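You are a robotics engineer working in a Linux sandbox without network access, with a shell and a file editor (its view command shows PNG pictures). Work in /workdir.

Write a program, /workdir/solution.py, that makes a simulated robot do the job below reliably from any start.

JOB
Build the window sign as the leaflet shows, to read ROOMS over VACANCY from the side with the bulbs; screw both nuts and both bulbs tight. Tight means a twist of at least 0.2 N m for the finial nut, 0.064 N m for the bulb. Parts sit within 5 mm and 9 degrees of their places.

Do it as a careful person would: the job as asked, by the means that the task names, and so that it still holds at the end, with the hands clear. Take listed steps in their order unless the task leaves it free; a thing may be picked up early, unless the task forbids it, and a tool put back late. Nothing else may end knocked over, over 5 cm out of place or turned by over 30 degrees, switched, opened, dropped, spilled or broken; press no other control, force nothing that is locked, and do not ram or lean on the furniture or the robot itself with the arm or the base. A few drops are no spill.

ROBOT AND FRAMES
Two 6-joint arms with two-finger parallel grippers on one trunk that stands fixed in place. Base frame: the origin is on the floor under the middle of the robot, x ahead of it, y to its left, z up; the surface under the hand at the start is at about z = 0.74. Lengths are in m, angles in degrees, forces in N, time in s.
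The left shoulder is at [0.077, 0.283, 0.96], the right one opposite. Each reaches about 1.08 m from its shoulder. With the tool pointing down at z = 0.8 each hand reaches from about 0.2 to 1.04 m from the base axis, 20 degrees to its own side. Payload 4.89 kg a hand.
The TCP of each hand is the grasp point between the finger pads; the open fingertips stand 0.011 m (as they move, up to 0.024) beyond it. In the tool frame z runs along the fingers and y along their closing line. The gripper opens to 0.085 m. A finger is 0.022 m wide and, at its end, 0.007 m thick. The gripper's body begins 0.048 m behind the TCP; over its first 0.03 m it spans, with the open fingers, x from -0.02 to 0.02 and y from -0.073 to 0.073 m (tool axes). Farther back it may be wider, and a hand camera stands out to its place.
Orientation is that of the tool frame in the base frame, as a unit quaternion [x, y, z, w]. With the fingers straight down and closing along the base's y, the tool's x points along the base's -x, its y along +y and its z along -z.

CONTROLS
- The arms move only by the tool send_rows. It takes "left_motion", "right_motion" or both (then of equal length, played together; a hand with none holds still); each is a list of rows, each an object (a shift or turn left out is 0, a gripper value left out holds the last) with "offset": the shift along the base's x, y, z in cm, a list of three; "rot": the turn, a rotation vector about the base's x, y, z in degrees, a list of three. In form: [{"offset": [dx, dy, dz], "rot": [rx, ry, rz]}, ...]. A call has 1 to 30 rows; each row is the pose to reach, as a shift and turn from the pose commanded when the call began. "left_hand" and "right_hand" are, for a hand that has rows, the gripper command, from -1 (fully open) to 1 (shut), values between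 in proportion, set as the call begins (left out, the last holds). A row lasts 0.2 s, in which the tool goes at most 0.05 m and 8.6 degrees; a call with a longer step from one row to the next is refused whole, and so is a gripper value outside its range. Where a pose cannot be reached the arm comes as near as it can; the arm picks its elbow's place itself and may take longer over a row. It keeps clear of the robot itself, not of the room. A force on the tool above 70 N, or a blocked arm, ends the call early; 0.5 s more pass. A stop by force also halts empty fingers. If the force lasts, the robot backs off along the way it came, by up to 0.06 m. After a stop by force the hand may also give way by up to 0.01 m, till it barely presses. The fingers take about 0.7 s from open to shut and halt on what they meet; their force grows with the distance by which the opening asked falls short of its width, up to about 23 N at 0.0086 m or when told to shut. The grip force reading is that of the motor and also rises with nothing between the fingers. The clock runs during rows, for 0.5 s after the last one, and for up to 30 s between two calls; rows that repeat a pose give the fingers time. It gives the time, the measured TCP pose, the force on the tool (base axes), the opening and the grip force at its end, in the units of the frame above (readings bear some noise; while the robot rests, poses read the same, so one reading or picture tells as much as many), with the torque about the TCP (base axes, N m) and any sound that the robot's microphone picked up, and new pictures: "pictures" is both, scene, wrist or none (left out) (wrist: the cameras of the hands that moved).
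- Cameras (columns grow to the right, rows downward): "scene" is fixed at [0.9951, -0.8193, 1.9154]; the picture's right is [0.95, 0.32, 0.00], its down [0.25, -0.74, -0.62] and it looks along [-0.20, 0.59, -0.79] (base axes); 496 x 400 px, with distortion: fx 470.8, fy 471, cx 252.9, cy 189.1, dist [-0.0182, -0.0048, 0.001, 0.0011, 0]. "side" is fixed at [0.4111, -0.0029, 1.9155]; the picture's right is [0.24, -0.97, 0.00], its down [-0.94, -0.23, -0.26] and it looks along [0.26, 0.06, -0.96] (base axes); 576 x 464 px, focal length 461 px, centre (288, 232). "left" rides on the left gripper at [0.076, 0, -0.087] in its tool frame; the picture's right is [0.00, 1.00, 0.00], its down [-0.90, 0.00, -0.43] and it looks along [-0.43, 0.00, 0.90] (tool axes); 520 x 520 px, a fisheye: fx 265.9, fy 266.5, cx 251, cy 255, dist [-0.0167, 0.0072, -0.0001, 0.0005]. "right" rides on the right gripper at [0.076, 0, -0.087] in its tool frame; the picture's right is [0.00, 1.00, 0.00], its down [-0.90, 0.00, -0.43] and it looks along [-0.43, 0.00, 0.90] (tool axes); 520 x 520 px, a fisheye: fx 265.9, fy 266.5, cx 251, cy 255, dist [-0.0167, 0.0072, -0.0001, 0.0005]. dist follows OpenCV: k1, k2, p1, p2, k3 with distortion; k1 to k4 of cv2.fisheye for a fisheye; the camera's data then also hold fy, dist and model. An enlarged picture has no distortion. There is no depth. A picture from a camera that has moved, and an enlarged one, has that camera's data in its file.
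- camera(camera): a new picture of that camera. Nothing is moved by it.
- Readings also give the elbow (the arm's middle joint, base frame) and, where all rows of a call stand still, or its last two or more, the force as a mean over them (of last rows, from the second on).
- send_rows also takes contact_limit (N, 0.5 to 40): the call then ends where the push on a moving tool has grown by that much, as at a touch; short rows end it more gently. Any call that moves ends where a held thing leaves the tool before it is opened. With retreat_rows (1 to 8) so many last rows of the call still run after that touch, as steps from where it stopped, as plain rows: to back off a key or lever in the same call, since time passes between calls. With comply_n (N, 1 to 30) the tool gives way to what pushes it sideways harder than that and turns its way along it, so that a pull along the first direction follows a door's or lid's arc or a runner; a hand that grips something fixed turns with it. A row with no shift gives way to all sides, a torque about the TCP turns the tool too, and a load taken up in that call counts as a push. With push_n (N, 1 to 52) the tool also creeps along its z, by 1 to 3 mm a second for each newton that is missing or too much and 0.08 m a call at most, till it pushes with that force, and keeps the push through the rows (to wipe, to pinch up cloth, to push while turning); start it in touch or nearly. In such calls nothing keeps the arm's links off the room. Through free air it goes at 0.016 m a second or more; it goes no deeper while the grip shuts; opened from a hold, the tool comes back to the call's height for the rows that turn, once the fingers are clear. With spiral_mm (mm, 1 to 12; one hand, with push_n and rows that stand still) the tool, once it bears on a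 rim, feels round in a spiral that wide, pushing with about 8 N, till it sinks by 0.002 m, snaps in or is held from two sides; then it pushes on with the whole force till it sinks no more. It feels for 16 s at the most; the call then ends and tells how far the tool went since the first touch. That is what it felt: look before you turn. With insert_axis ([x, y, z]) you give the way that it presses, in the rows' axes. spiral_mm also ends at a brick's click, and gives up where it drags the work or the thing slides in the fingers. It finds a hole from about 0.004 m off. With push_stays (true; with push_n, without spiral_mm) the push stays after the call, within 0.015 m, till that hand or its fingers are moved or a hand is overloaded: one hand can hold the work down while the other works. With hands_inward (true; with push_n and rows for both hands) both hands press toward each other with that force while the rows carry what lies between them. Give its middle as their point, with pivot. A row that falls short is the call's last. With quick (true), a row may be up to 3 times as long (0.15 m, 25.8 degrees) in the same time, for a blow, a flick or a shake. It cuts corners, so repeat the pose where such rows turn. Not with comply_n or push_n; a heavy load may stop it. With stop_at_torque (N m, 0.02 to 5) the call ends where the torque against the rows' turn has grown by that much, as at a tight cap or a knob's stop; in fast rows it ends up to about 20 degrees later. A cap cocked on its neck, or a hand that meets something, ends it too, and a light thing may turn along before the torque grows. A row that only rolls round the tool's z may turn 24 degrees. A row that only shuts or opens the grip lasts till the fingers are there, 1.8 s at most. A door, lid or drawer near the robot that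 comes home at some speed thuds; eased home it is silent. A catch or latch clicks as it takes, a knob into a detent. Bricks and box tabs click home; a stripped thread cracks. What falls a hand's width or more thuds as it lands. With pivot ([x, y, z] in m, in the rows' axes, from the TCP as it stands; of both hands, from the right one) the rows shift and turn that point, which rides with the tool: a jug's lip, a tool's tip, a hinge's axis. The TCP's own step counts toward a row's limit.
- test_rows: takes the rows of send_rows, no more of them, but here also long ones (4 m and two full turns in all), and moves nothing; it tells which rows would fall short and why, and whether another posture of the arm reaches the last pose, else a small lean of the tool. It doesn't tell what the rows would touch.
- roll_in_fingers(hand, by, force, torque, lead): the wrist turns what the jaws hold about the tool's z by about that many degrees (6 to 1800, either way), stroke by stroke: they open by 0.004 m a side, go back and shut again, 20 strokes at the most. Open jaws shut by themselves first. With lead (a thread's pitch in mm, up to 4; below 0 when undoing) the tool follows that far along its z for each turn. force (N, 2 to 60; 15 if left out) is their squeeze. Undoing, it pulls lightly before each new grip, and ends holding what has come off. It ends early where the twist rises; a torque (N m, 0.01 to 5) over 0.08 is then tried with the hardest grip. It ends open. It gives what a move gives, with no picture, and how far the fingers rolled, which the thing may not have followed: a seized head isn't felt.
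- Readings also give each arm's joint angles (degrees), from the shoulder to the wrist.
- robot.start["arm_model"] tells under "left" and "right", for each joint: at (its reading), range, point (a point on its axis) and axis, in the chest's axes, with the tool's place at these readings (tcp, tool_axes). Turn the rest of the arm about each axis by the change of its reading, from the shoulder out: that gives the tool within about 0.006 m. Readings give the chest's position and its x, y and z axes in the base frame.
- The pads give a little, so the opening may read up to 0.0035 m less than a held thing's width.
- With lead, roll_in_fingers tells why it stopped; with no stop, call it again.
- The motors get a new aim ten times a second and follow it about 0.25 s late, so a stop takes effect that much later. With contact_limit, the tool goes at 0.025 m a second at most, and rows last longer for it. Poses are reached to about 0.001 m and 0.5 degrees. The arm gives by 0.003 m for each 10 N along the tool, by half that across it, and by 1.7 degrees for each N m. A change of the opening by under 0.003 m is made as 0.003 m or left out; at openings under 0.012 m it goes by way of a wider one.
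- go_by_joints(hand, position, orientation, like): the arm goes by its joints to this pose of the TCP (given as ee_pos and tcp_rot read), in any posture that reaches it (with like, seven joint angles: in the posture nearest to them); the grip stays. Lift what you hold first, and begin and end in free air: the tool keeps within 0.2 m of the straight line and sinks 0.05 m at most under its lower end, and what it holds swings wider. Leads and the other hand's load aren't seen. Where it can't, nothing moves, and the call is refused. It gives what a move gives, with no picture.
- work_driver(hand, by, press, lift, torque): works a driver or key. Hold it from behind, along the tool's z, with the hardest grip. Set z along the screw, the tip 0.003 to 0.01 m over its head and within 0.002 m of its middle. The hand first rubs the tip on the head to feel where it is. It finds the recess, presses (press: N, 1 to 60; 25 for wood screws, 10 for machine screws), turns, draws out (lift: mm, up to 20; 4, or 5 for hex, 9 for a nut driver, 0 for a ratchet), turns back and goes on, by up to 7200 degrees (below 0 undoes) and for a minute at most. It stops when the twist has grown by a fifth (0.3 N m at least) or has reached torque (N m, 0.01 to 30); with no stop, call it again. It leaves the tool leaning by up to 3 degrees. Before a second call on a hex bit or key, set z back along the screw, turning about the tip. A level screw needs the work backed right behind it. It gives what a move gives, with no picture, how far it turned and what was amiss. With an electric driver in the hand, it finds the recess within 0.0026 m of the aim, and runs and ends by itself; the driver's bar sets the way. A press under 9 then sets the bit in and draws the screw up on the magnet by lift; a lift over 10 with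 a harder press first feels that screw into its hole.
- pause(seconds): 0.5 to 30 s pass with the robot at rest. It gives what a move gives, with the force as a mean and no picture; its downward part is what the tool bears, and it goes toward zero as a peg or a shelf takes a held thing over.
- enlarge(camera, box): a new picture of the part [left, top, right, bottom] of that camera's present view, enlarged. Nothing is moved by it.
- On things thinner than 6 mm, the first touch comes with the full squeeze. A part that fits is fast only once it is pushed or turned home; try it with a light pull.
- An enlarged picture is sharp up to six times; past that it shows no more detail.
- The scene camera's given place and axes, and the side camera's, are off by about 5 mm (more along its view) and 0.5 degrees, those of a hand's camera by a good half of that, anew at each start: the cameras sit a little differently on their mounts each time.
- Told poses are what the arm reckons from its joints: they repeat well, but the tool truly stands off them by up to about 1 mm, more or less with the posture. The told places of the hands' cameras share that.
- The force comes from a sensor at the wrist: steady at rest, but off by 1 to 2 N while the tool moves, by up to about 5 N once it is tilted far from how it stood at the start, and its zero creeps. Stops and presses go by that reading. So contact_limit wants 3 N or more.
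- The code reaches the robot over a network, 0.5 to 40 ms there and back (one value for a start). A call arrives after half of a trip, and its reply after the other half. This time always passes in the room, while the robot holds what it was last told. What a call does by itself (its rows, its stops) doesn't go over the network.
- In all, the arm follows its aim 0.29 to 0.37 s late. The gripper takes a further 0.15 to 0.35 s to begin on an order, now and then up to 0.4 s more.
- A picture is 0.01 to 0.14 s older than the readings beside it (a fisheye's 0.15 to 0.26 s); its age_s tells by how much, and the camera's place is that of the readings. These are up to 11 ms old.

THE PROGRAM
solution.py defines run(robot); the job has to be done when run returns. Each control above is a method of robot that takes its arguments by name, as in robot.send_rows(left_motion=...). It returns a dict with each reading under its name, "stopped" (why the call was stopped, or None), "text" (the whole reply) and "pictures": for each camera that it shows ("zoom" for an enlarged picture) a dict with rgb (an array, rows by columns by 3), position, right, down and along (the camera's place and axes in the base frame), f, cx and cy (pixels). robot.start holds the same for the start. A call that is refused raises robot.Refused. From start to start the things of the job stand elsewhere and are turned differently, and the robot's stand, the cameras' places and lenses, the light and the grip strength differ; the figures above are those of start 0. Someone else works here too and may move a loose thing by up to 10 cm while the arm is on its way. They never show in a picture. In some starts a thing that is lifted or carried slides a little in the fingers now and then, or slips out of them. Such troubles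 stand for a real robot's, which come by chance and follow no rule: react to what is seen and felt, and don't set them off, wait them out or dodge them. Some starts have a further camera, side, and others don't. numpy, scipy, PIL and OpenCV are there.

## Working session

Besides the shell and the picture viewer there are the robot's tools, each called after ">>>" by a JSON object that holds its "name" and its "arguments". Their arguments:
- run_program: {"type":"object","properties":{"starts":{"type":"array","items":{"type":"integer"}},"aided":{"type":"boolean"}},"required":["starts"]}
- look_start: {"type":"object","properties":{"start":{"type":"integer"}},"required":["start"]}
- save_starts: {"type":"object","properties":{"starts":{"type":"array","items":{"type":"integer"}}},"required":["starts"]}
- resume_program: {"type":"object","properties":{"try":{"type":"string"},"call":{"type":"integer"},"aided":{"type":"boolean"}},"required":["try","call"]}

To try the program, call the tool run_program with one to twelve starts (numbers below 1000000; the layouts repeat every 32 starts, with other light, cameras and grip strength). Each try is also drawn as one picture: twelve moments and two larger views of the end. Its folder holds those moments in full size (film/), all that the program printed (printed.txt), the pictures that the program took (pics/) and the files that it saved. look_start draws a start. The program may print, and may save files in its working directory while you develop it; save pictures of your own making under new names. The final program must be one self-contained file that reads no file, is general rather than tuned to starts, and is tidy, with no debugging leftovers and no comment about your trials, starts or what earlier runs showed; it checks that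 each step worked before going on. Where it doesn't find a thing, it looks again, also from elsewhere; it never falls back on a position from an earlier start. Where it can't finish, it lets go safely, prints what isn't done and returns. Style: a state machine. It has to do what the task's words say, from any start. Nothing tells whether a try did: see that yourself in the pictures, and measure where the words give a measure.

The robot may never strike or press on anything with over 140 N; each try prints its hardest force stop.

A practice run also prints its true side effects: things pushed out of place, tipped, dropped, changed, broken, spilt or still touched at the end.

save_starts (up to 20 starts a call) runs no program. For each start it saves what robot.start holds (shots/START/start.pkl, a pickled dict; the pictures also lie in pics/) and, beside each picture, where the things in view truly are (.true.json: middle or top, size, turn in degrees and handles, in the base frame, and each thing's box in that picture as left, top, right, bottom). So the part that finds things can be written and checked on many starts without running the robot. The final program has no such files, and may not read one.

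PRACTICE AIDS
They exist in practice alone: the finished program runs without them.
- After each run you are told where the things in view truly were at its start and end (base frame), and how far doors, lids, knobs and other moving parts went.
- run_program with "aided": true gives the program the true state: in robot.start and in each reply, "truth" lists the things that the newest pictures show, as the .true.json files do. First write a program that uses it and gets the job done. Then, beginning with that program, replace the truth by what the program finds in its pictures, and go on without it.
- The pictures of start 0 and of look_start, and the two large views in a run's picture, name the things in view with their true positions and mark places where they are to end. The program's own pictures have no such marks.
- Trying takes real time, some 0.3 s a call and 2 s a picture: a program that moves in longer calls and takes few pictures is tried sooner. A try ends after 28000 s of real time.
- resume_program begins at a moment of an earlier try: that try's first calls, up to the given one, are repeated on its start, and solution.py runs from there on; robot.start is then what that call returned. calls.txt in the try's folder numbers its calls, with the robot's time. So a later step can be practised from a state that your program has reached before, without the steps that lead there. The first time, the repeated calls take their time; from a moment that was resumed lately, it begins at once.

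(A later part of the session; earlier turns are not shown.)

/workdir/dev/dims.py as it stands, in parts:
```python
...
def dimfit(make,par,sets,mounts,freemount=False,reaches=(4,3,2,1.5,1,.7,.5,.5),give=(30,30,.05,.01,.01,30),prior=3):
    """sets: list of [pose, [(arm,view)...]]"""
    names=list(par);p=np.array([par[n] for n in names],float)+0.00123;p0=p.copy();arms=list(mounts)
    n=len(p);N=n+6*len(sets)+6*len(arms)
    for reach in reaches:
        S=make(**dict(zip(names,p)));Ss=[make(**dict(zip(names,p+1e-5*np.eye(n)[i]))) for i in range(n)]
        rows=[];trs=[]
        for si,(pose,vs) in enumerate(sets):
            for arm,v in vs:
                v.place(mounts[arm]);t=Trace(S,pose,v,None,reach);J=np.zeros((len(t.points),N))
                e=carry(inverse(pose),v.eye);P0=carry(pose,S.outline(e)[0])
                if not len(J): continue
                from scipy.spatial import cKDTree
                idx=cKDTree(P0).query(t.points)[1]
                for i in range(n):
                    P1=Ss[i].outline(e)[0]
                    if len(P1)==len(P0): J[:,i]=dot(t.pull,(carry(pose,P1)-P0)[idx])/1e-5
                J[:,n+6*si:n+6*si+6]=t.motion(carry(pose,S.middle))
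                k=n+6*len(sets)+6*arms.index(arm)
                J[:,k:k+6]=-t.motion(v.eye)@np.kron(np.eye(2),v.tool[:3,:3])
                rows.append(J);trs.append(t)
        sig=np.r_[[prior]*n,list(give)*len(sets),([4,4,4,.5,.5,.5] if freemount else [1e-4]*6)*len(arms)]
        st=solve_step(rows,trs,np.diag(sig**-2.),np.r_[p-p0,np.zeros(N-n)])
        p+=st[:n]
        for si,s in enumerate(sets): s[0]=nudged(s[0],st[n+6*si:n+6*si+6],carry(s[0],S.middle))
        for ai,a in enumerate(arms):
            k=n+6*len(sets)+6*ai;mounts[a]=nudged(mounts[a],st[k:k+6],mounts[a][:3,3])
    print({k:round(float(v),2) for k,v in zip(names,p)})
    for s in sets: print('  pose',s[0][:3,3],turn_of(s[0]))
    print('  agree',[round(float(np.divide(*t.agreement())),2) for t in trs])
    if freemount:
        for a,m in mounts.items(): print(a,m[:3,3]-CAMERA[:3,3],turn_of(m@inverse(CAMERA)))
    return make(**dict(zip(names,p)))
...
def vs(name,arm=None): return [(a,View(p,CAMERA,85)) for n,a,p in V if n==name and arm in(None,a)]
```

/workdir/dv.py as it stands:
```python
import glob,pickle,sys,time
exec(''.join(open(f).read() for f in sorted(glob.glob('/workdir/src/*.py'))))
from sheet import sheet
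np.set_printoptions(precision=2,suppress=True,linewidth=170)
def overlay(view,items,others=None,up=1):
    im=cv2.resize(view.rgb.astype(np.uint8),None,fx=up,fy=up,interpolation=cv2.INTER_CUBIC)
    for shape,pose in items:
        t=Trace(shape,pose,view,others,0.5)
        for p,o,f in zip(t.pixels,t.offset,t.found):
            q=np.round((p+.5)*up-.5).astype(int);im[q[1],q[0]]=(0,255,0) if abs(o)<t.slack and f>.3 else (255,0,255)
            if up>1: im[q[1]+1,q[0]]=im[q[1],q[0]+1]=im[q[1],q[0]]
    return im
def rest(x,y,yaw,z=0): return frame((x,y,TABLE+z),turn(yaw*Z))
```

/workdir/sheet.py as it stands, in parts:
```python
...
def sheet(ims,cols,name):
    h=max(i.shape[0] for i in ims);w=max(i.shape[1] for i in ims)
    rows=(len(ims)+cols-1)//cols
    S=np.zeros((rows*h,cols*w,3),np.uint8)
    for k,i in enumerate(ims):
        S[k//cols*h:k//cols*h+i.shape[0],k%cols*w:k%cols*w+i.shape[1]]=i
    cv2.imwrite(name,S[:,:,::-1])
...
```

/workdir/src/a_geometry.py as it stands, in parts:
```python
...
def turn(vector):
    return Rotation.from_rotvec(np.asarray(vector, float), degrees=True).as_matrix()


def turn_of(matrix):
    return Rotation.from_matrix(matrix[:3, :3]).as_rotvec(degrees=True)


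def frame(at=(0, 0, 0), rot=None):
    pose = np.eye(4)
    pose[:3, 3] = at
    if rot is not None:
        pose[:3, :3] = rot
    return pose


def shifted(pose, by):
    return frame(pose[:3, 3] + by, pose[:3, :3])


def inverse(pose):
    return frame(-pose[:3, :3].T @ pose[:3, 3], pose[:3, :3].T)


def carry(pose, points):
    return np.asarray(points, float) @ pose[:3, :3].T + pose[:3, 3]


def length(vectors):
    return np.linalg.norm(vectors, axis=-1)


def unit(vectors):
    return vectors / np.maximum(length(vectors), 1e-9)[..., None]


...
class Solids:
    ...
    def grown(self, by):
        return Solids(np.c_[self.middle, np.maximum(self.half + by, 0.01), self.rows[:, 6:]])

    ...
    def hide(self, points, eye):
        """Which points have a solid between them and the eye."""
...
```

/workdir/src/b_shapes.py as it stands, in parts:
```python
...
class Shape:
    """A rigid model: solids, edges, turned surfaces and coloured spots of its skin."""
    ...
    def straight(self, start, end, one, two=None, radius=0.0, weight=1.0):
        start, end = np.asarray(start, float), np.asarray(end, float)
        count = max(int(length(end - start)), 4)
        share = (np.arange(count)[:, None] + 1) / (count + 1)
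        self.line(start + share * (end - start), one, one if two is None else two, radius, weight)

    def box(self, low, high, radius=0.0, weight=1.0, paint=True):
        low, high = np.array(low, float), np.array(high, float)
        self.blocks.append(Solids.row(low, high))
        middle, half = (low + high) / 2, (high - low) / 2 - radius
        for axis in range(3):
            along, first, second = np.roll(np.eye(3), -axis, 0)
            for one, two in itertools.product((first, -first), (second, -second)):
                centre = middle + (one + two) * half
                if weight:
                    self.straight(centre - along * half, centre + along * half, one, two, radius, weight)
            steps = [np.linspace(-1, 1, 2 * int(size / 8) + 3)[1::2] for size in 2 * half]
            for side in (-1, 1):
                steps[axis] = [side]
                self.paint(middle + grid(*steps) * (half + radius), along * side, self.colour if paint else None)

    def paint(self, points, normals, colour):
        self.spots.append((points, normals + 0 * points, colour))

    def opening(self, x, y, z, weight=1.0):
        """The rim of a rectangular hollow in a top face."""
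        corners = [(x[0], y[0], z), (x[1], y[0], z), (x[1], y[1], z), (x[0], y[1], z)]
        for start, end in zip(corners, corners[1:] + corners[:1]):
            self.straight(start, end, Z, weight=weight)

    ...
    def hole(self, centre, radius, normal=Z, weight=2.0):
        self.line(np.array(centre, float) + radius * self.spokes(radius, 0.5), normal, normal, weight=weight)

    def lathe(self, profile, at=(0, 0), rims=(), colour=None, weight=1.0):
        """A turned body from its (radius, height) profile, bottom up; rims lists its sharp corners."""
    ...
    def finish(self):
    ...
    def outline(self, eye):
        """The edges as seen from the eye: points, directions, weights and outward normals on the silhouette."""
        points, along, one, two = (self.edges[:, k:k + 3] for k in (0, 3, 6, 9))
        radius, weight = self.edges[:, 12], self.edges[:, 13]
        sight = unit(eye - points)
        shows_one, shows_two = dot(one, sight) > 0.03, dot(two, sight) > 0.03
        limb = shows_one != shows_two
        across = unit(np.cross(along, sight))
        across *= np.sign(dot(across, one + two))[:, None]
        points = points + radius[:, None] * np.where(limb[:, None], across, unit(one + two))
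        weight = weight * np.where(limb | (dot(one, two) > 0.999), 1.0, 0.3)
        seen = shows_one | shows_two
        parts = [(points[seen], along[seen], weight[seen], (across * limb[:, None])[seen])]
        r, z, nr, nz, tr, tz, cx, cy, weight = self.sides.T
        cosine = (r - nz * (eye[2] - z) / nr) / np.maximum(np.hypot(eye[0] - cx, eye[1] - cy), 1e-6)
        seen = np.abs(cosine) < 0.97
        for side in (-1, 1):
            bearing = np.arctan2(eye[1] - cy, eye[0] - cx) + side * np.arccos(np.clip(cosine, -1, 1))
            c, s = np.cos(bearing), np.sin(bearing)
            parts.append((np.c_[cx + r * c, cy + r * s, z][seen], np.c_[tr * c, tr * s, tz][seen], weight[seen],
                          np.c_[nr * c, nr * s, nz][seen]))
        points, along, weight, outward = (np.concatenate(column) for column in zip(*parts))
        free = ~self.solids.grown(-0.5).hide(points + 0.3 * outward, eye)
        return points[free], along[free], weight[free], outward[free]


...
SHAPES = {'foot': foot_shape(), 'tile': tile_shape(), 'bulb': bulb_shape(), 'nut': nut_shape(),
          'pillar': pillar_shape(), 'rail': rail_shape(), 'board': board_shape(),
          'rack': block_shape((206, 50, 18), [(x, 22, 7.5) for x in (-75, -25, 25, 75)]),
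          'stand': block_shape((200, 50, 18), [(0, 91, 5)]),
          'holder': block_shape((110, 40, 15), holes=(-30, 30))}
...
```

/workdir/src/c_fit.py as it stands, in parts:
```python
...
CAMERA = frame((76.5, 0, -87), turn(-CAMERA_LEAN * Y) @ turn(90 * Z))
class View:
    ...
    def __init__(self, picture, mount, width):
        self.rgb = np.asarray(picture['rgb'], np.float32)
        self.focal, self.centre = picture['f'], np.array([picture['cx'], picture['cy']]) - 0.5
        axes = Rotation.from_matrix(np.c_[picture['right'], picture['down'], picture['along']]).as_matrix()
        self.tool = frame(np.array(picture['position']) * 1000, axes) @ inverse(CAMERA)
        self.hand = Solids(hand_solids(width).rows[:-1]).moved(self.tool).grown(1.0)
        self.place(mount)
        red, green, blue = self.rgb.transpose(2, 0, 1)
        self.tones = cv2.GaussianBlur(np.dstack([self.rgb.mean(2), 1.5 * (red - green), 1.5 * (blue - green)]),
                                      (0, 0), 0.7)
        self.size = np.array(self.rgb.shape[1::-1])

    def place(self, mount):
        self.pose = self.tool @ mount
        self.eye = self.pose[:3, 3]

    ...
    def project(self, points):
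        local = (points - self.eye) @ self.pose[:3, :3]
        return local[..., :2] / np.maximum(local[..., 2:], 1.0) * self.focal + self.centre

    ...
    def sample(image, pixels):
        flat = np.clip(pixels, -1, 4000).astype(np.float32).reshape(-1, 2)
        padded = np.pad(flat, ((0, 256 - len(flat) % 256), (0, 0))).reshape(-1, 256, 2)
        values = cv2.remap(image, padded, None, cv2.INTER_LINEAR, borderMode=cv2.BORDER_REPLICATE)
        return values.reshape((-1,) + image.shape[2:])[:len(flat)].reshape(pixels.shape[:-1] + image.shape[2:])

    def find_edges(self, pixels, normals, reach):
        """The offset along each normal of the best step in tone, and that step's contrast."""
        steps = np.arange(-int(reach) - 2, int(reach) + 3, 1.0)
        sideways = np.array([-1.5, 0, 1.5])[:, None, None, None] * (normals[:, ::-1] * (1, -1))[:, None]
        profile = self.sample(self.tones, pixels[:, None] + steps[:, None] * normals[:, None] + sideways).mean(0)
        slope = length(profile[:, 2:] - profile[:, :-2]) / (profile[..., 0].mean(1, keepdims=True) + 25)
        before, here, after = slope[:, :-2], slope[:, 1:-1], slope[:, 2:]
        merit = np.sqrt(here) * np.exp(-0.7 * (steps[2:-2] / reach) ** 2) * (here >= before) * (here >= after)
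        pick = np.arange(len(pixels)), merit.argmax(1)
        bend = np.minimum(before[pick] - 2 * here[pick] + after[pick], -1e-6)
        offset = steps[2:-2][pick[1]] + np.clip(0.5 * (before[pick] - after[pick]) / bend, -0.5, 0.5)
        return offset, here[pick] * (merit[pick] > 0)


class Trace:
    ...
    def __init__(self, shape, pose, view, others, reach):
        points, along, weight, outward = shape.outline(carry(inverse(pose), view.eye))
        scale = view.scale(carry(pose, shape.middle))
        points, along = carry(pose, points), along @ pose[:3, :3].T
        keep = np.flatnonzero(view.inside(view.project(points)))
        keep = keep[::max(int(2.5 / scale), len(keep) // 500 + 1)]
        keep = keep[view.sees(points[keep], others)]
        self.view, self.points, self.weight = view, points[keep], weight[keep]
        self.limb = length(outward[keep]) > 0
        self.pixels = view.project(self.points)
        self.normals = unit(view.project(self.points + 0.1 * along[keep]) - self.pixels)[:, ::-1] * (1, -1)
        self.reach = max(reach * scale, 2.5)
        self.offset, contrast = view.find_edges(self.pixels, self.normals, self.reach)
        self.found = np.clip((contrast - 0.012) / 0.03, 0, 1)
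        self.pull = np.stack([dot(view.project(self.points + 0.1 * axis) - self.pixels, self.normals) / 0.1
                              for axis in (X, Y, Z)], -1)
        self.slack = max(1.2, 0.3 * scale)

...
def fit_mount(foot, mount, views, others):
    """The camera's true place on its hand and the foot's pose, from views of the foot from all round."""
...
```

View /tmp/a.png

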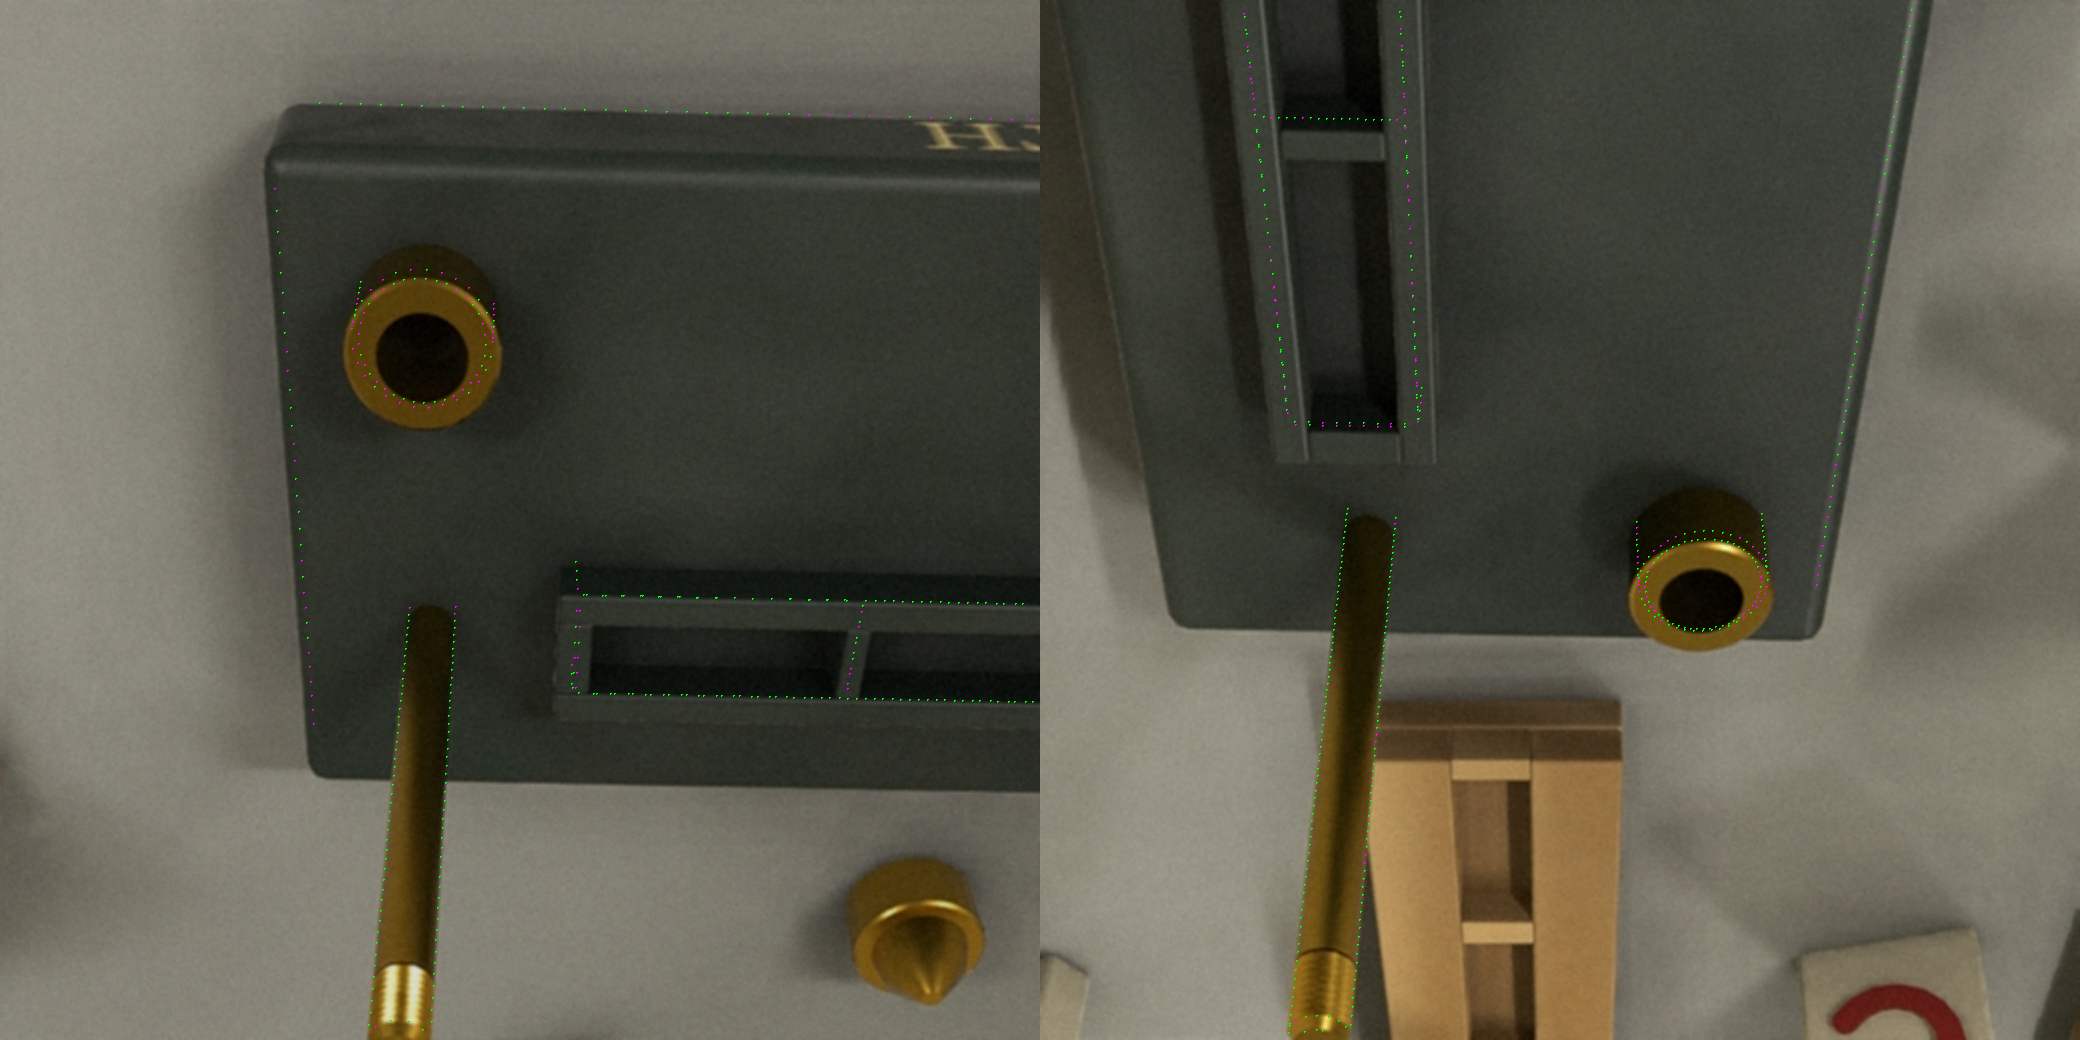

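```bash
cd /workdir; python3 - <<'E'
import re
s=open('src/b_shapes.py').read()
s=s.replace("""        parts = [(points[seen], along[seen], weight[seen], (across * limb[:, None])[seen])]
""","""        seen[seen] = ~inner.hide((points + 0.4 * radius[:, None] * (one + two))[seen], eye)
        parts = [(points[seen], along[seen], weight[seen], (across * limb[:, None])[seen])]
""")
s=s.replace("""        sight = unit(eye - points)
""","""        sight, inner = unit(eye - points), self.solids.grown(-0.4)
""")
s=s.replace("""        seen = np.abs(cosine) < 0.97
        for side in (-1, 1):
            bearing = np.arctan2(eye[1] - cy, eye[0] - cx) + side * np.arccos(np.clip(cosine, -1, 1))
            c, s = np.cos(bearing), np.sin(bearing)
            parts.append((np.c_[cx + r * c, cy + r * s, z][seen], np.c_[tr * c, tr * s, tz][seen], weight[seen],
                          np.c_[nr * c, nr * s, nz][seen]))
        points, along, weight, outward = (np.concatenate(column) for column in zip(*parts))
        free = ~self.solids.grown(-0.5).hide(points + 0.3 * outward, eye)
        return points[free], along[free], weight[free], outward[free]
""","""        for side in (-1, 1):
            bearing = np.arctan2(eye[1] - cy, eye[0] - cx) + side * np.arccos(np.clip(cosine, -1, 1))
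            c, s = np.cos(bearing), np.sin(bearing)
            points = np.c_[cx + r * c, cy + r * s, z]
            seen = (np.abs(cosine) < 0.97) & ~inner.hide(points, eye)
            parts.append((points[seen], np.c_[tr * c, tr * s, tz][seen], weight[seen], np.c_[nr * c, nr * s, nz][seen]))
        return [np.concatenate(column) for column in zip(*parts)]
""")
open('src/b_shapes.py','w').write(s)
s=open('src/c_fit.py').read()
s=s.replace("""        self.size = np.array(self.rgb.shape[1::-1])
""","""        self.size = np.array(self.rgb.shape[1::-1])
        self.grain = 0.7 * np.median(length(self.tones[::4, 2:] - self.tones[::4, :-2])) + 0.2
""")
s=s.replace("""slope = length(profile[:, 2:] - profile[:, :-2]) / (profile[..., 0].mean(1, keepdims=True) + 25)""",
"""slope = length(profile[:, 2:] - profile[:, :-2]) / self.grain""")
s=s.replace("and that step's contrast.","and that step's size over the grain.")
s=s.replace("np.clip((contrast - 0.012) / 0.03, 0, 1)","np.clip((contrast - 2.0) / 2.0, 0, 1)")
open('src/c_fit.py','w').write(s)
E
cat > dev/m4.py <<'E'
exec(open('dev/dims.py').read())
def foot(L,W,H,rad,rl,rw,pt,py,pitch,pl,pw,sx,sy,sr,st,hr,px,qy,pr,ptop,ch,tr,ridge=True):
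    s=Shape('dark')
    s.box((-L,-W,0),(L,W,H),radius=rad,weight=.4)
    if ridge:
      s.box((-rl,py-rw,15),(rl,py+rw,pt),weight=.3)
      for x in pitch*np.arange(-3,4): s.opening((x-pl,x+pl),(py-pw,py+pw),pt,.5)
    for k in(-1,1):
        s.lathe([(sr,H),(sr,st-.6),(sr-.6,st)],(k*sx,sy),(1,),'brass');s.hole((k*sx,sy,st),hr)
        s.lathe([(pr,H),(pr,ptop-ch),(tr,ptop)],(k*px,qy),(1,2),'brass')
    return s.finish()
M={'right':CAMERA.copy(),'left':CAMERA.copy()}
sets=[[rest(770,9,-91),vs('foot','right')],[rest(770,9,-91),vs('foot','left')]]
par=dict(L=205,W=55,H=24,rad=2.5,rl=160.5,rw=11.7,pt=34,py=20,pitch=45,pl=20.5,pw=6.6,sx=182,sy=-33,sr=11.2,st=40,hr=6.6,px=182,qy=20,pr=4,ptop=126,ch=1.2,tr=2.8)
print([round(v.grain,2) for s in sets for a,v in s[1]])
SHAPES['foot']=foot(**par,ridge=False)
for s,a in zip(sets,M):
    s[0],M[a],q=fit_mount(s[0],CAMERA,[v for _,v in s[1]],None);print(q,s[0][:3,3],M[a][:3,3]-CAMERA[:3,3],turn_of(M[a]@inverse(CAMERA)))
S=dimfit(foot,par,sets,M,True,reaches=(1.5,1.5,1.2,1,1,.7,.5,.5,.5))
pickle.dump(M,open('/tmp/M.pkl','wb'))
sheet([overlay(v,[(S,sets[0][0])],up=2)[::1] for a,v in sets[0][1][3:12:8]],2,'/tmp/a.png')
E
python3 dev/m4.py
```

```text
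[np.float32(1.81), np.float32(1.83), np.float32(1.8), np.float32(1.73), np.float32(1.84), np.float32(1.8), np.float32(1.88), np.float32(1.73), np.float32(1.74), np.float32(1.81), np.float32(1.83), np.float32(1.84), np.float32(1.92), np.float32(1.32), np.float32(1.32), np.float32(1.24), np.float32(1.34), np.float32(1.32), np.float32(1.44)]
0.8618936583777969 [770.92   7.98 740.06] [ 2.27  1.15 -2.53] [0.02 0.53 0.38]
0.8368894740216394 [771.72   8.34 740.  ] [ 2.51 -1.12 -2.32] [ 0.03 -0.02  0.02]
{'L': 204.56, 'W': 54.58, 'H': 27.75, 'rad': 4.63, 'rl': 160.73, 'rw': 11.91, 'pt': 36.59, 'py': 20.2, 'pitch': 44.95, 'pl': 20.61, 'pw': 6.62, 'sx': 181.87, 'sy': -31.81, 'sr': 10.86, 'st': 41.3, 'hr': 6.44, 'px': 181.79, 'qy': 20.09, 'pr': 3.86, 'ptop': 125.4, 'ch': 1.55, 'tr': 2.96}
  pose [770.32   8.1  740.1 ] [  0.06   0.02 -91.44]
  pose [771.87   8.32 740.  ] [  0.05  -0.02 -91.15]
  agree [0.92, 0.98, 0.97, 0.93, 0.95, 0.8, 0.84, 0.9, 0.86, 0.92, 0.92, 0.97, 0.96, 0.86, 0.94, 0.88, 0.98, 0.97, 0.94]
right [2.63 0.88 1.63] [-0.02  0.08  0.28]
left [ 0.35 -2.03  2.  ] [-0.14  0.11 -0.25]
```

View /tmp/a.png

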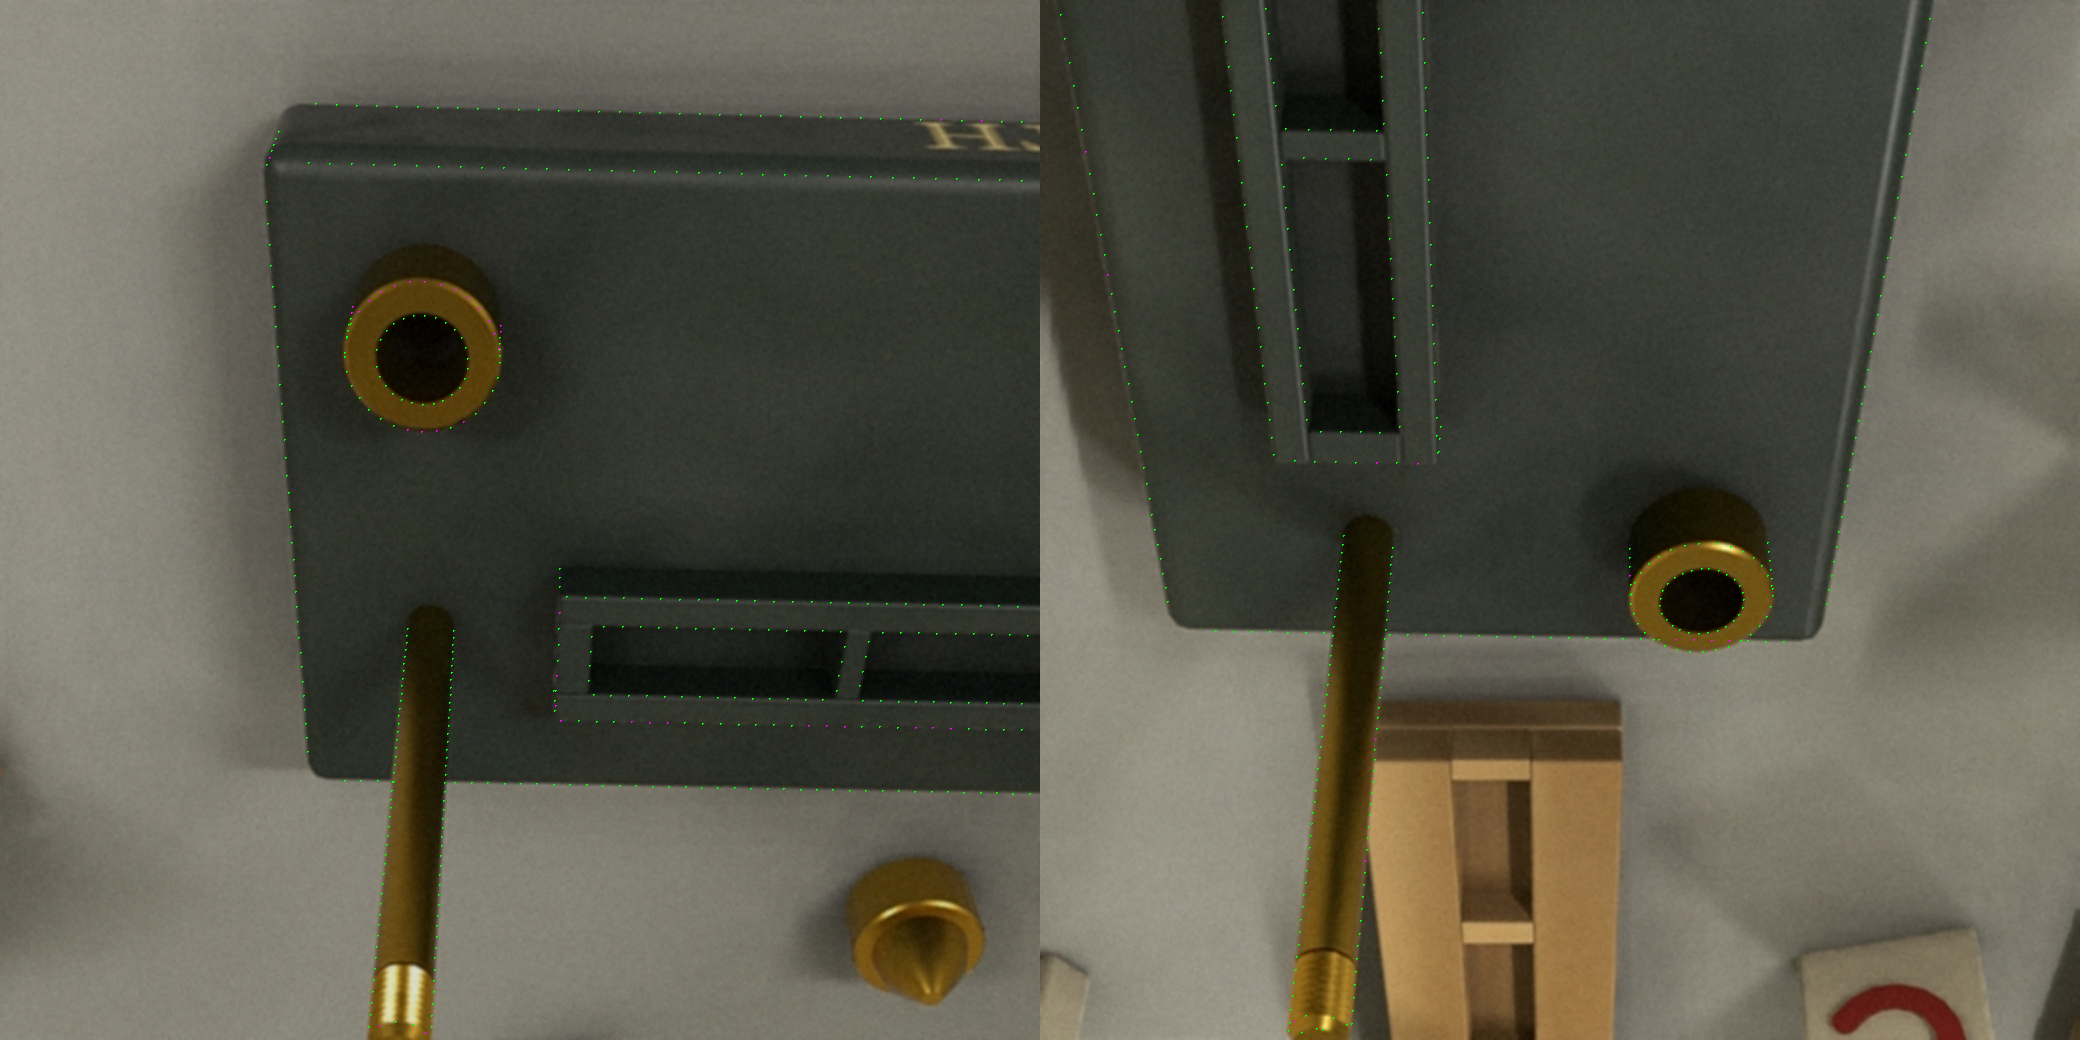

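```bash
cd /workdir; python3 - <<'E'
s=open('dev/dims.py').read()
s=s.replace("N=n+6*len(sets)+6*len(arms)","N0=n+6*len(sets)+6*len(arms);nv=sum(len(s[1]) for s in sets);N=N0+3*nv;off=np.zeros((nv,3))")
s=s.replace("rows=[];trs=[]","rows=[];trs=[];vi=-1")
s=s.replace("v.place(mounts[arm]);","vi+=1;v.place(mounts[arm]);v.pose=shifted(v.pose,off[vi]);v.eye=v.pose[:3,3];")
s=s.replace("rows.append(J)","J[:,N0+3*vi:N0+3*vi+3]=-t.pull;rows.append(J)")
s=s.replace("*len(arms)]","*len(arms),[.4]*(3*nv)]").replace("np.zeros(N-n)])","np.zeros(N0-n),off.ravel()]);off+=st[N0:].reshape(-1,3)")
s=s.replace("    if freemount:","    print('  off rms',np.sqrt((off**2).mean(0)),np.abs(off).max())\n    if freemount:")
open('dev/dims.py','w').write(s)
s=open('dev/m4.py').read()
s=s.replace("H=24,rad=2.5","H=28,rad=3").replace("pt=34","pt=37.5").replace("st=40","st=42").replace("sy=-33","sy=-32").replace("sr=11.2","sr=11")
s+='''
def bulb(r0,z1,r1,z2,r2,z3,r3,z4,r4,z5):
    s=Shape('orange');s.lathe([(r0,0),(r0,z1)],rims=(0,),weight=.5);s.lathe([(r1,z1),(r2,z2),(r2,z3),(r3,z4),(r4,z5)],rims=(1,2,3,4));return s.finish()
ims=[]
def go(make,par,pose,views,pick,**kw):
    S=make(**par);
    for a,v in views: v.place(M[a])
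    pose,q=fit(S,pose,[v for a,v in views],give=kw.get('give',RESTING),reaches=(4,3,2,1.5,1))
    sets=[[pose,views]];S=dimfit(make,par,sets,M,reaches=(2,1.5,1.2,1,1,.7,.5,.5,.5),**kw)
    for k in pick: ims.append(overlay(views[k][1],[(S,sets[0][0])]))
go(bulb,dict(r0=5.7,z1=15,r1=6,z2=22,r2=12.5,z3=39.5,r3=10.5,z4=46,r4=4,z5=50),frame((648,-218,752.5),turn(90*X)),vs('bulb'),[1,2],give=(3,3,1,3,3,3))
def nut(r0,z1,r1,z2,r2,z3,r3,z4,r4):
    s=Shape('brass');s.lathe([(r0,0),(r0,z1),(r1,z2),(r2,z2),(r3,z3),(r4,z4)],rims=(0,1,3,5));return s.finish()
go(nut,dict(r0=13,z1=13,r1=12,z2=14,r2=9.5,r3=7.5,z3=20,r4=2,z4=29),rest(873,-76,0),vs('nut'),[0,2])
def pillar(r,h,hr):
    s=Shape('brown');s.lathe([(r,0),(r,h)],rims=(0,1));s.hole((0,0,h),hr);return s.finish()
go(pillar,dict(r=10,h=66,hr=4.6),rest(676,75,0),vs('pillar'),[0])
def rail(L,W,H,sl,sw,e,hr):
    s=Shape('brown');s.box((-L,-W,0),(L,W,H));s.opening((-sl,sl),(-sw,sw),H);[s.hole((k*e,0,H),hr) for k in (-1,1)];return s.finish()
go(rail,dict(L=200,W=16,H=20,sl=91,sw=4.5,e=182,hr=5),rest(531,-43,-86),vs('rail'),[3,5])
def board(L,T,h0,h1):
    s=Shape('green');arc=np.linspace(1,-1,13)
    cs=[np.array([x,0,z]) for x,z in [(-L,10),(L,10)]+list(zip(arc*L,h1-(h1-h0)*arc**2))]
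    for a,b in zip(cs[1:],cs[2:]+cs[:1]):
        for f in(-Y,Y): s.straight(a+T*f,b+T*f,f,unit(np.cross(Y,a-b)))
    s.box((-L,-T,0),(L,T,h0),weight=0);return s.finish()
go(board,dict(L=90,T=3,h0=58,h1=77),rest(846,-365,-71,8),vs('board'),[0,4])
def blk(L,W,H,pl=0,pw=0,pitch=0,hr=0):
    s=Shape('wood');s.box((-L,-W,0),(L,W,H))
    if pl: [s.opening((x-pl,x+pl),(-pw,pw),H) for x in (pitch*(np.arange(4)-1.5) if pitch else [0])]
    if hr: [s.hole((k*pitch,0,H),hr) for k in(-1,1)]
    return s.finish()
go(blk,dict(L=100,W=25,H=18,pl=91,pw=5),rest(846,-365,-71),vs('board'),[1])
go(blk,dict(L=55,W=20,H=15,pitch=30,hr=7.2),rest(642,-395,0),vs('holder'),[1])
go(blk,dict(L=103,W=25,H=18,pl=22,pw=7.5,pitch=50),rest(779,356,90),vs('rack'),[0])
def tile(L,W,H,r):
    s=Shape('cream');s.box((-L,-W,0),(L,W,H),radius=r);return s.finish()
go(tile,dict(L=20,W=6,H=64,r=1),rest(547,409,-43),vs('tileC'),[2])
sheet(ims,4,'/tmp/a.png')
'''
open('dev/m4.py','w').write(s)
E
python3 dev/m4.py | tail -n +4
```

```text
{'L': 204.75, 'W': 54.67, 'H': 27.67, 'rad': 5.31, 'rl': 160.84, 'rw': 11.93, 'pt': 36.13, 'py': 20.18, 'pitch': 44.99, 'pl': 20.61, 'pw': 6.63, 'sx': 181.97, 'sy': -31.88, 'sr': 10.87, 'st': 40.63, 'hr': 6.44, 'px': 181.92, 'qy': 20.04, 'pr': 3.87, 'ptop': 124.76, 'ch': 1.56, 'tr': 2.95}
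  pose [770.35   8.15 740.05] [ -0.05   0.06 -91.48]
  pose [771.09   8.11 740.  ] [  0.    -0.   -91.42]
  agree [0.92, 0.98, 0.96, 0.95, 0.95, 0.94, 0.84, 0.88, 0.87, 0.96, 0.95, 0.97, 0.98, 0.9, 0.95, 0.96, 0.99, 0.98, 0.93]
  off rms [0.12 0.1  0.06] 0.2985628451636002
right [3.2  1.06 2.29] [ 0.03 -0.01  0.29]
left [ 0.72 -1.45  2.6 ] [-0.05  0.06 -0.03]
{'r0': 5.91, 'z1': 14.61, 'r1': 6.42, 'z2': 21.17, 'r2': 12.48, 'z3': 39.18, 'r3': 10.42, 'z4': 45.18, 'r4': 3.95, 'z5': 49.19}
  pose [ 648.32 -219.15  752.46] [92.86 -1.26 -1.23]
  agree [0.92, 0.87, 0.87, 0.95]
  off rms [0.43 0.16 0.09] 0.745761255696143
{'r0': 13.44, 'z1': 13.63, 'r1': 12.65, 'z2': 14.52, 'r2': 10.05, 'r3': 8.68, 'z3': 19.75, 'r4': 1.92, 'z4': 28.31}
  pose [872.6  -76.22 740.12] [-0.    0.    1.57]
  agree [0.95, 0.84, 0.94, 0.9]
  off rms [0.26 0.07 0.13] 0.3738811548181831
{'r': 10.38, 'h': 65.6, 'hr': 4.59}
  pose [675.49  74.7  739.56] [ 0.    0.   -4.47]
  agree [0.83, 0.83, 0.79, 0.84]
  off rms [0.22 0.05 0.15] 0.3723560239482721
{'L': 199.82, 'W': 15.95, 'H': 19.4, 'sl': 90.67, 'sw': 4.6, 'e': 181.95, 'hr': 4.81}
  pose [530.4  -42.97 738.96] [ -0.01   0.   -86.25]
  agree [1.0, 0.99, 1.0, 1.0, 1.0, 1.0, 1.0, 0.98, 1.0, 1.0, 1.0, 1.0]
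  off rms [0.38 0.17 0.17] 0.6858202284415066
{'L': 89.19, 'T': 4.11, 'h0': 62.69, 'h1': 75.59}
  pose [ 845.71 -365.36  747.94] [  0.    -0.   -71.13]
  agree [0.86, 0.81, 0.89, 0.91, 0.72]
  off rms [0.25 0.13 0.11] 0.4302721152947158
{'L': 99.62, 'W': 24.92, 'H': 16.04, 'pl': 91.87, 'pw': 5.46}
  pose [ 845.67 -365.41  739.94] [  0.    -0.   -71.03]
  agree [0.65, 0.8, 0.69, 0.96, 0.71]
  off rms [0.29 0.19 0.1 ] 0.5731537053811894
{'L': 54.65, 'W': 19.83, 'H': 16.35, 'pitch': 29.87, 'hr': 6.96}
  pose [ 637.49 -395.51  740.38] [ 0.    0.   -0.07]
  agree [1.0, 1.0, 1.0, 1.0]
  off rms [0.4  0.37 0.23] 0.6136946756575112
{'L': 104.4, 'W': 24.96, 'H': 15.93, 'pl': 23.07, 'pw': 7.57, 'pitch': 50.69}
  pose [778.51 356.96 739.93] [ 0.   -0.   90.03]
  agree [0.76, 0.8, 0.8, 0.88]
  off rms [0.21 0.11 0.15] 0.27093690672863185
{'L': 20.0, 'W': 5.92, 'H': 63.8, 'r': 1.49}
  pose [547.68 408.67 739.16] [  0.    -0.   -42.83]
  agree [0.97, 0.94, 0.96, 0.98]
  off rms [0.2  0.06 0.16] 0.31408184794514904
```

View /tmp/a.png

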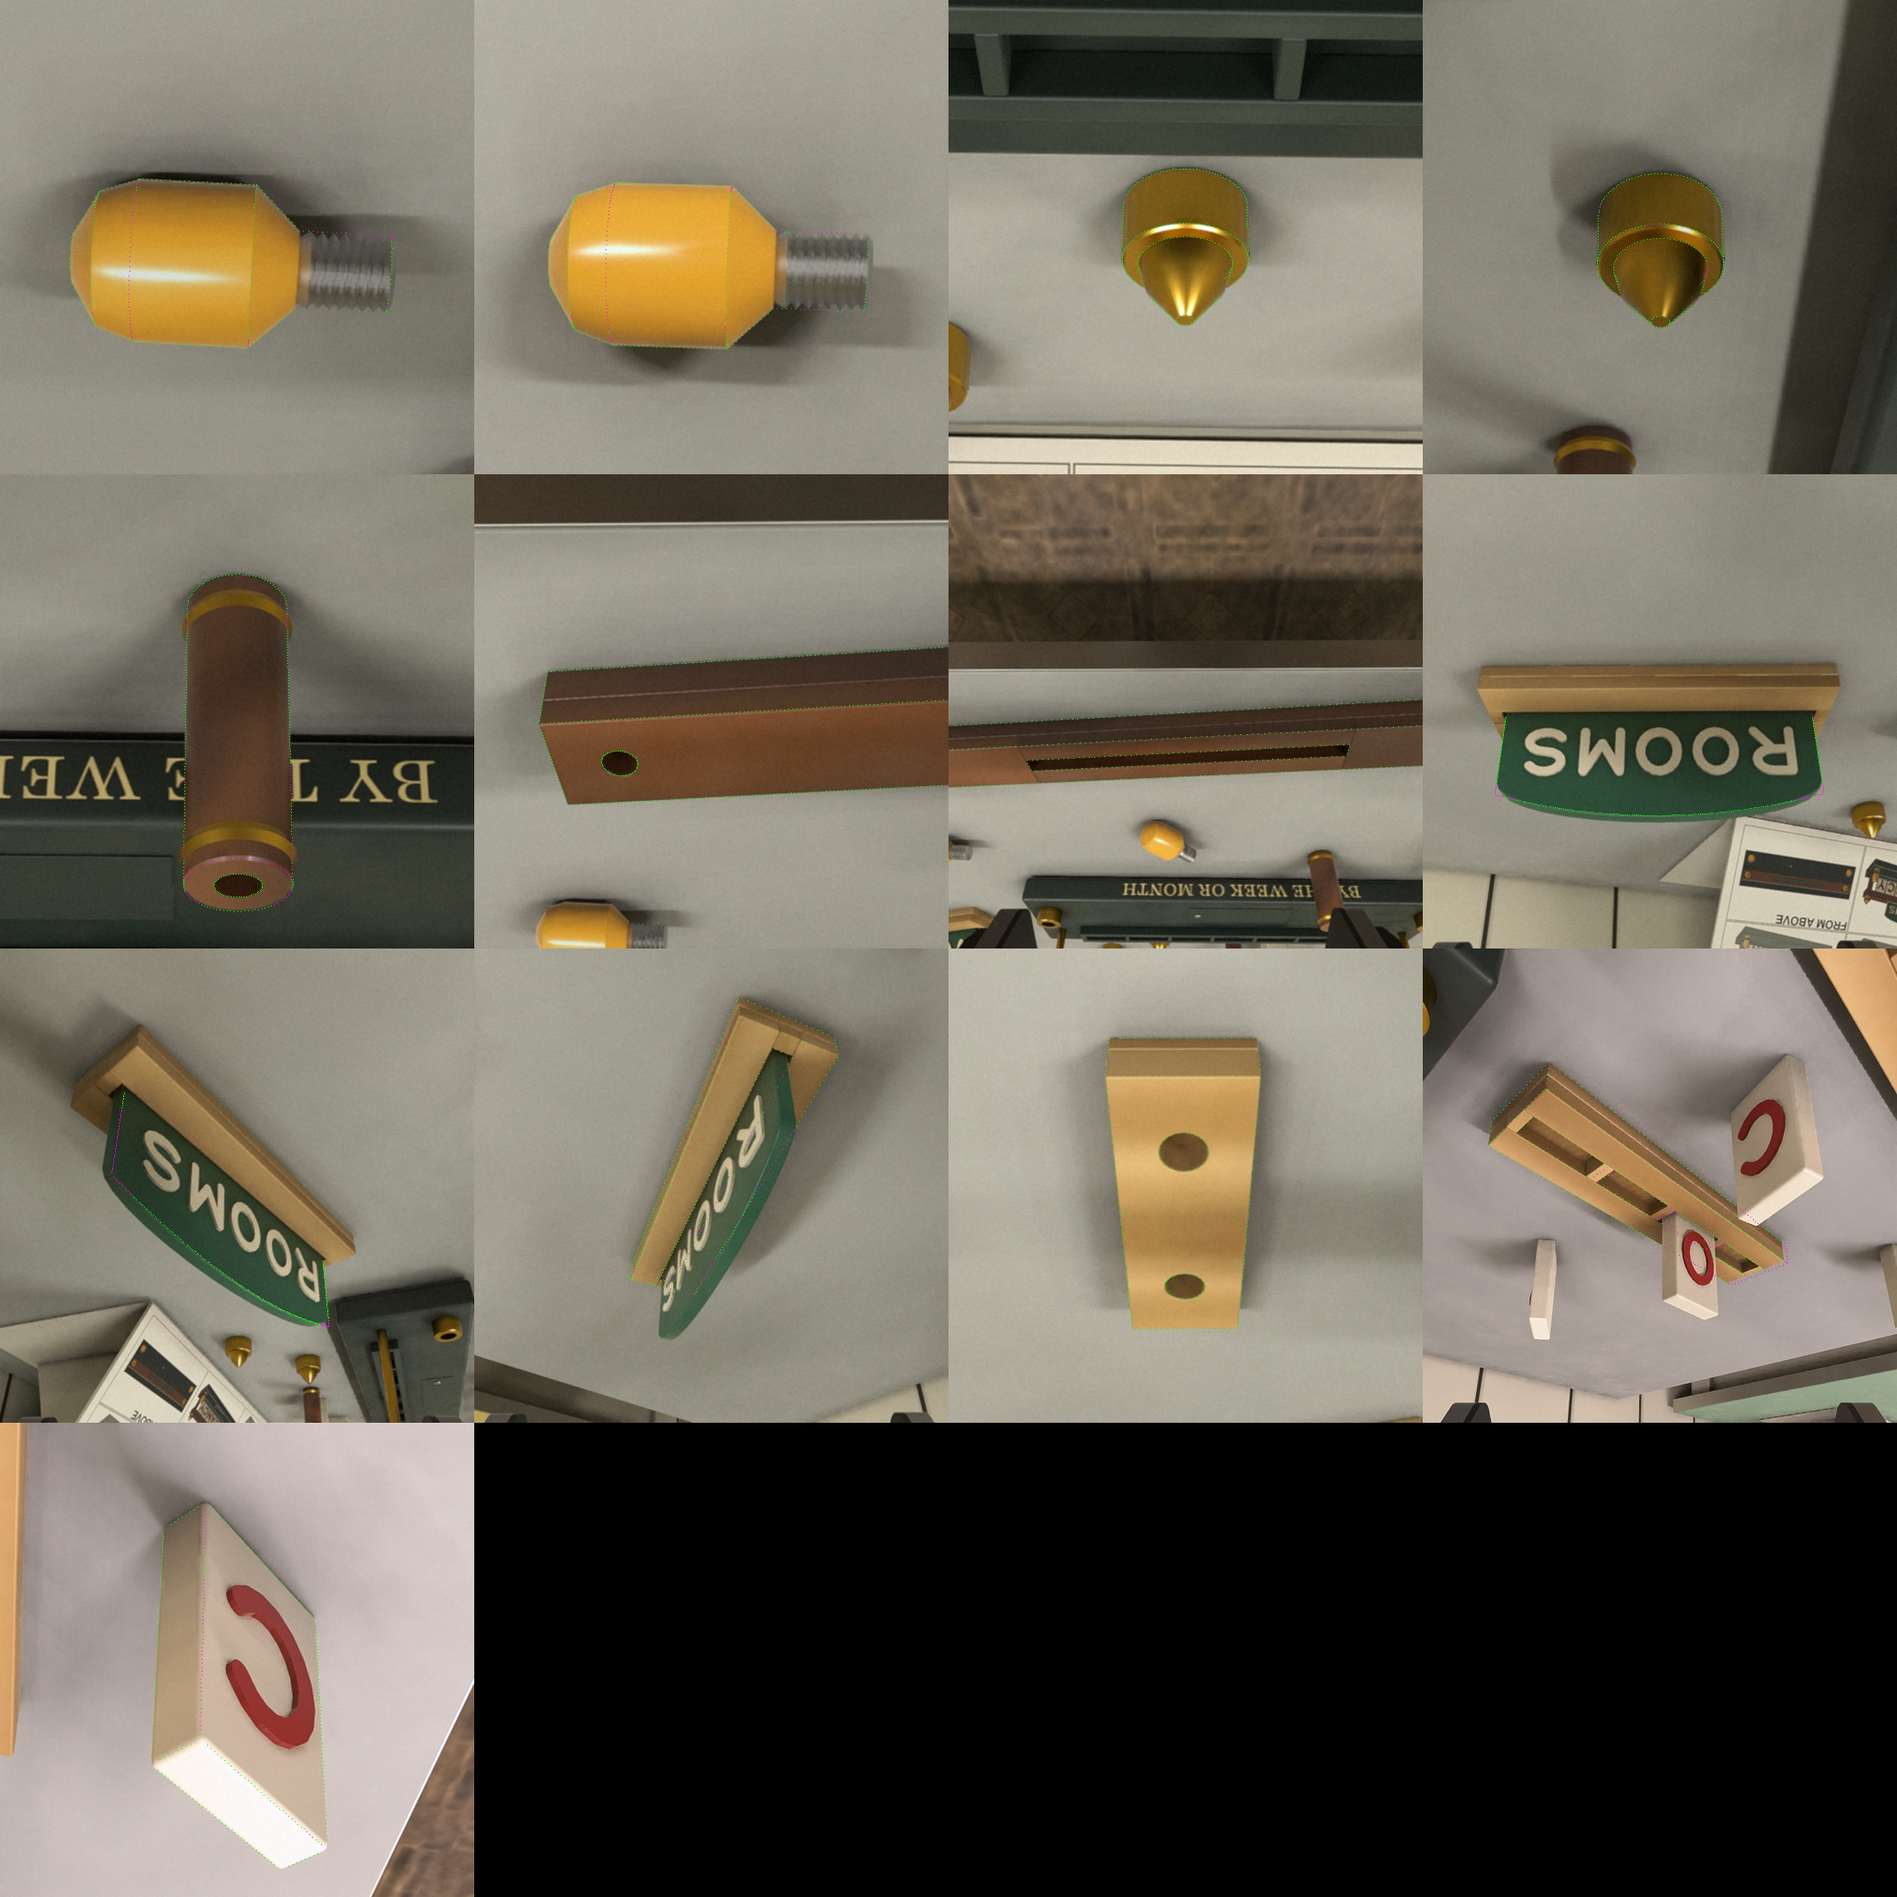

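```bash
cd /workdir; cat > dev/m5.py <<'E'
exec(open('dev/dims.py').read())
M=pickle.load(open('/tmp/M.pkl','rb'))
def rect(v,pose,xs,zs,y):
    P=np.stack(np.broadcast_arrays(xs[None],y,zs[:,None]),-1)
    im=v.sample(v.rgb,v.project(carry(pose,P))).astype(np.uint8).copy()
    for x in range(-100,101,10):
        c=np.flatnonzero(np.abs(xs-x)<1e-6)
        if len(c): im[::4,c[0]]=(0,0,255)
    for z in range(0,101,10):
        c=np.flatnonzero(np.abs(zs-z)<1e-6)
        if len(c): im[c[0],::4]=(0,0,255)
    return im
ims=[]
def tile(n,pose):
    a,v=vs(n)[0];v.place(M[a]);pose,q=fit(SHAPES['tile'],pose,[v],give=(30,30,.5,.02,.02,30));print(n,pose[:3,3],q)
    ims.append(rect(v,pose,np.arange(-22,22.1,.125),np.arange(66,-2,-.125),-7.5))
tile('tileC',rest(547,409,-43));tile('tileV',rest(889,152,180));tile('tileA',rest(652,193,-178));tile('tileO',rest(779,382,-90,6))
a,v=vs('board')[0];v.place(M[a]);b=rect(v,rest(845.7,-365.4,-71.1,8),np.arange(-100,100,.2),np.arange(90,-2,-.2),-4)
L=[v.rgb.astype(np.uint8) for n in('leaflet','shelf') for a,v in vs(n)]
S=np.zeros((1580,2080,3),np.uint8);t=np.hstack(ims);S[:t.shape[0],:t.shape[1]]=t;S[560:560+460,:1000]=b;S[1040:1560]=np.hstack(L)
cv2.imwrite('/tmp/a.png',S[:,:,::-1])
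E
python3 dev/m5.py
```

```text
tileC [547.27 408.46 739.57] 0.7971141233056406
tileV [889.02 150.82 739.72] 0.7379163275861719
tileA [651.85 191.87 739.73] 0.6285360171172522
tileO [779.38 379.49 746.33] 0.8078412365381719
```

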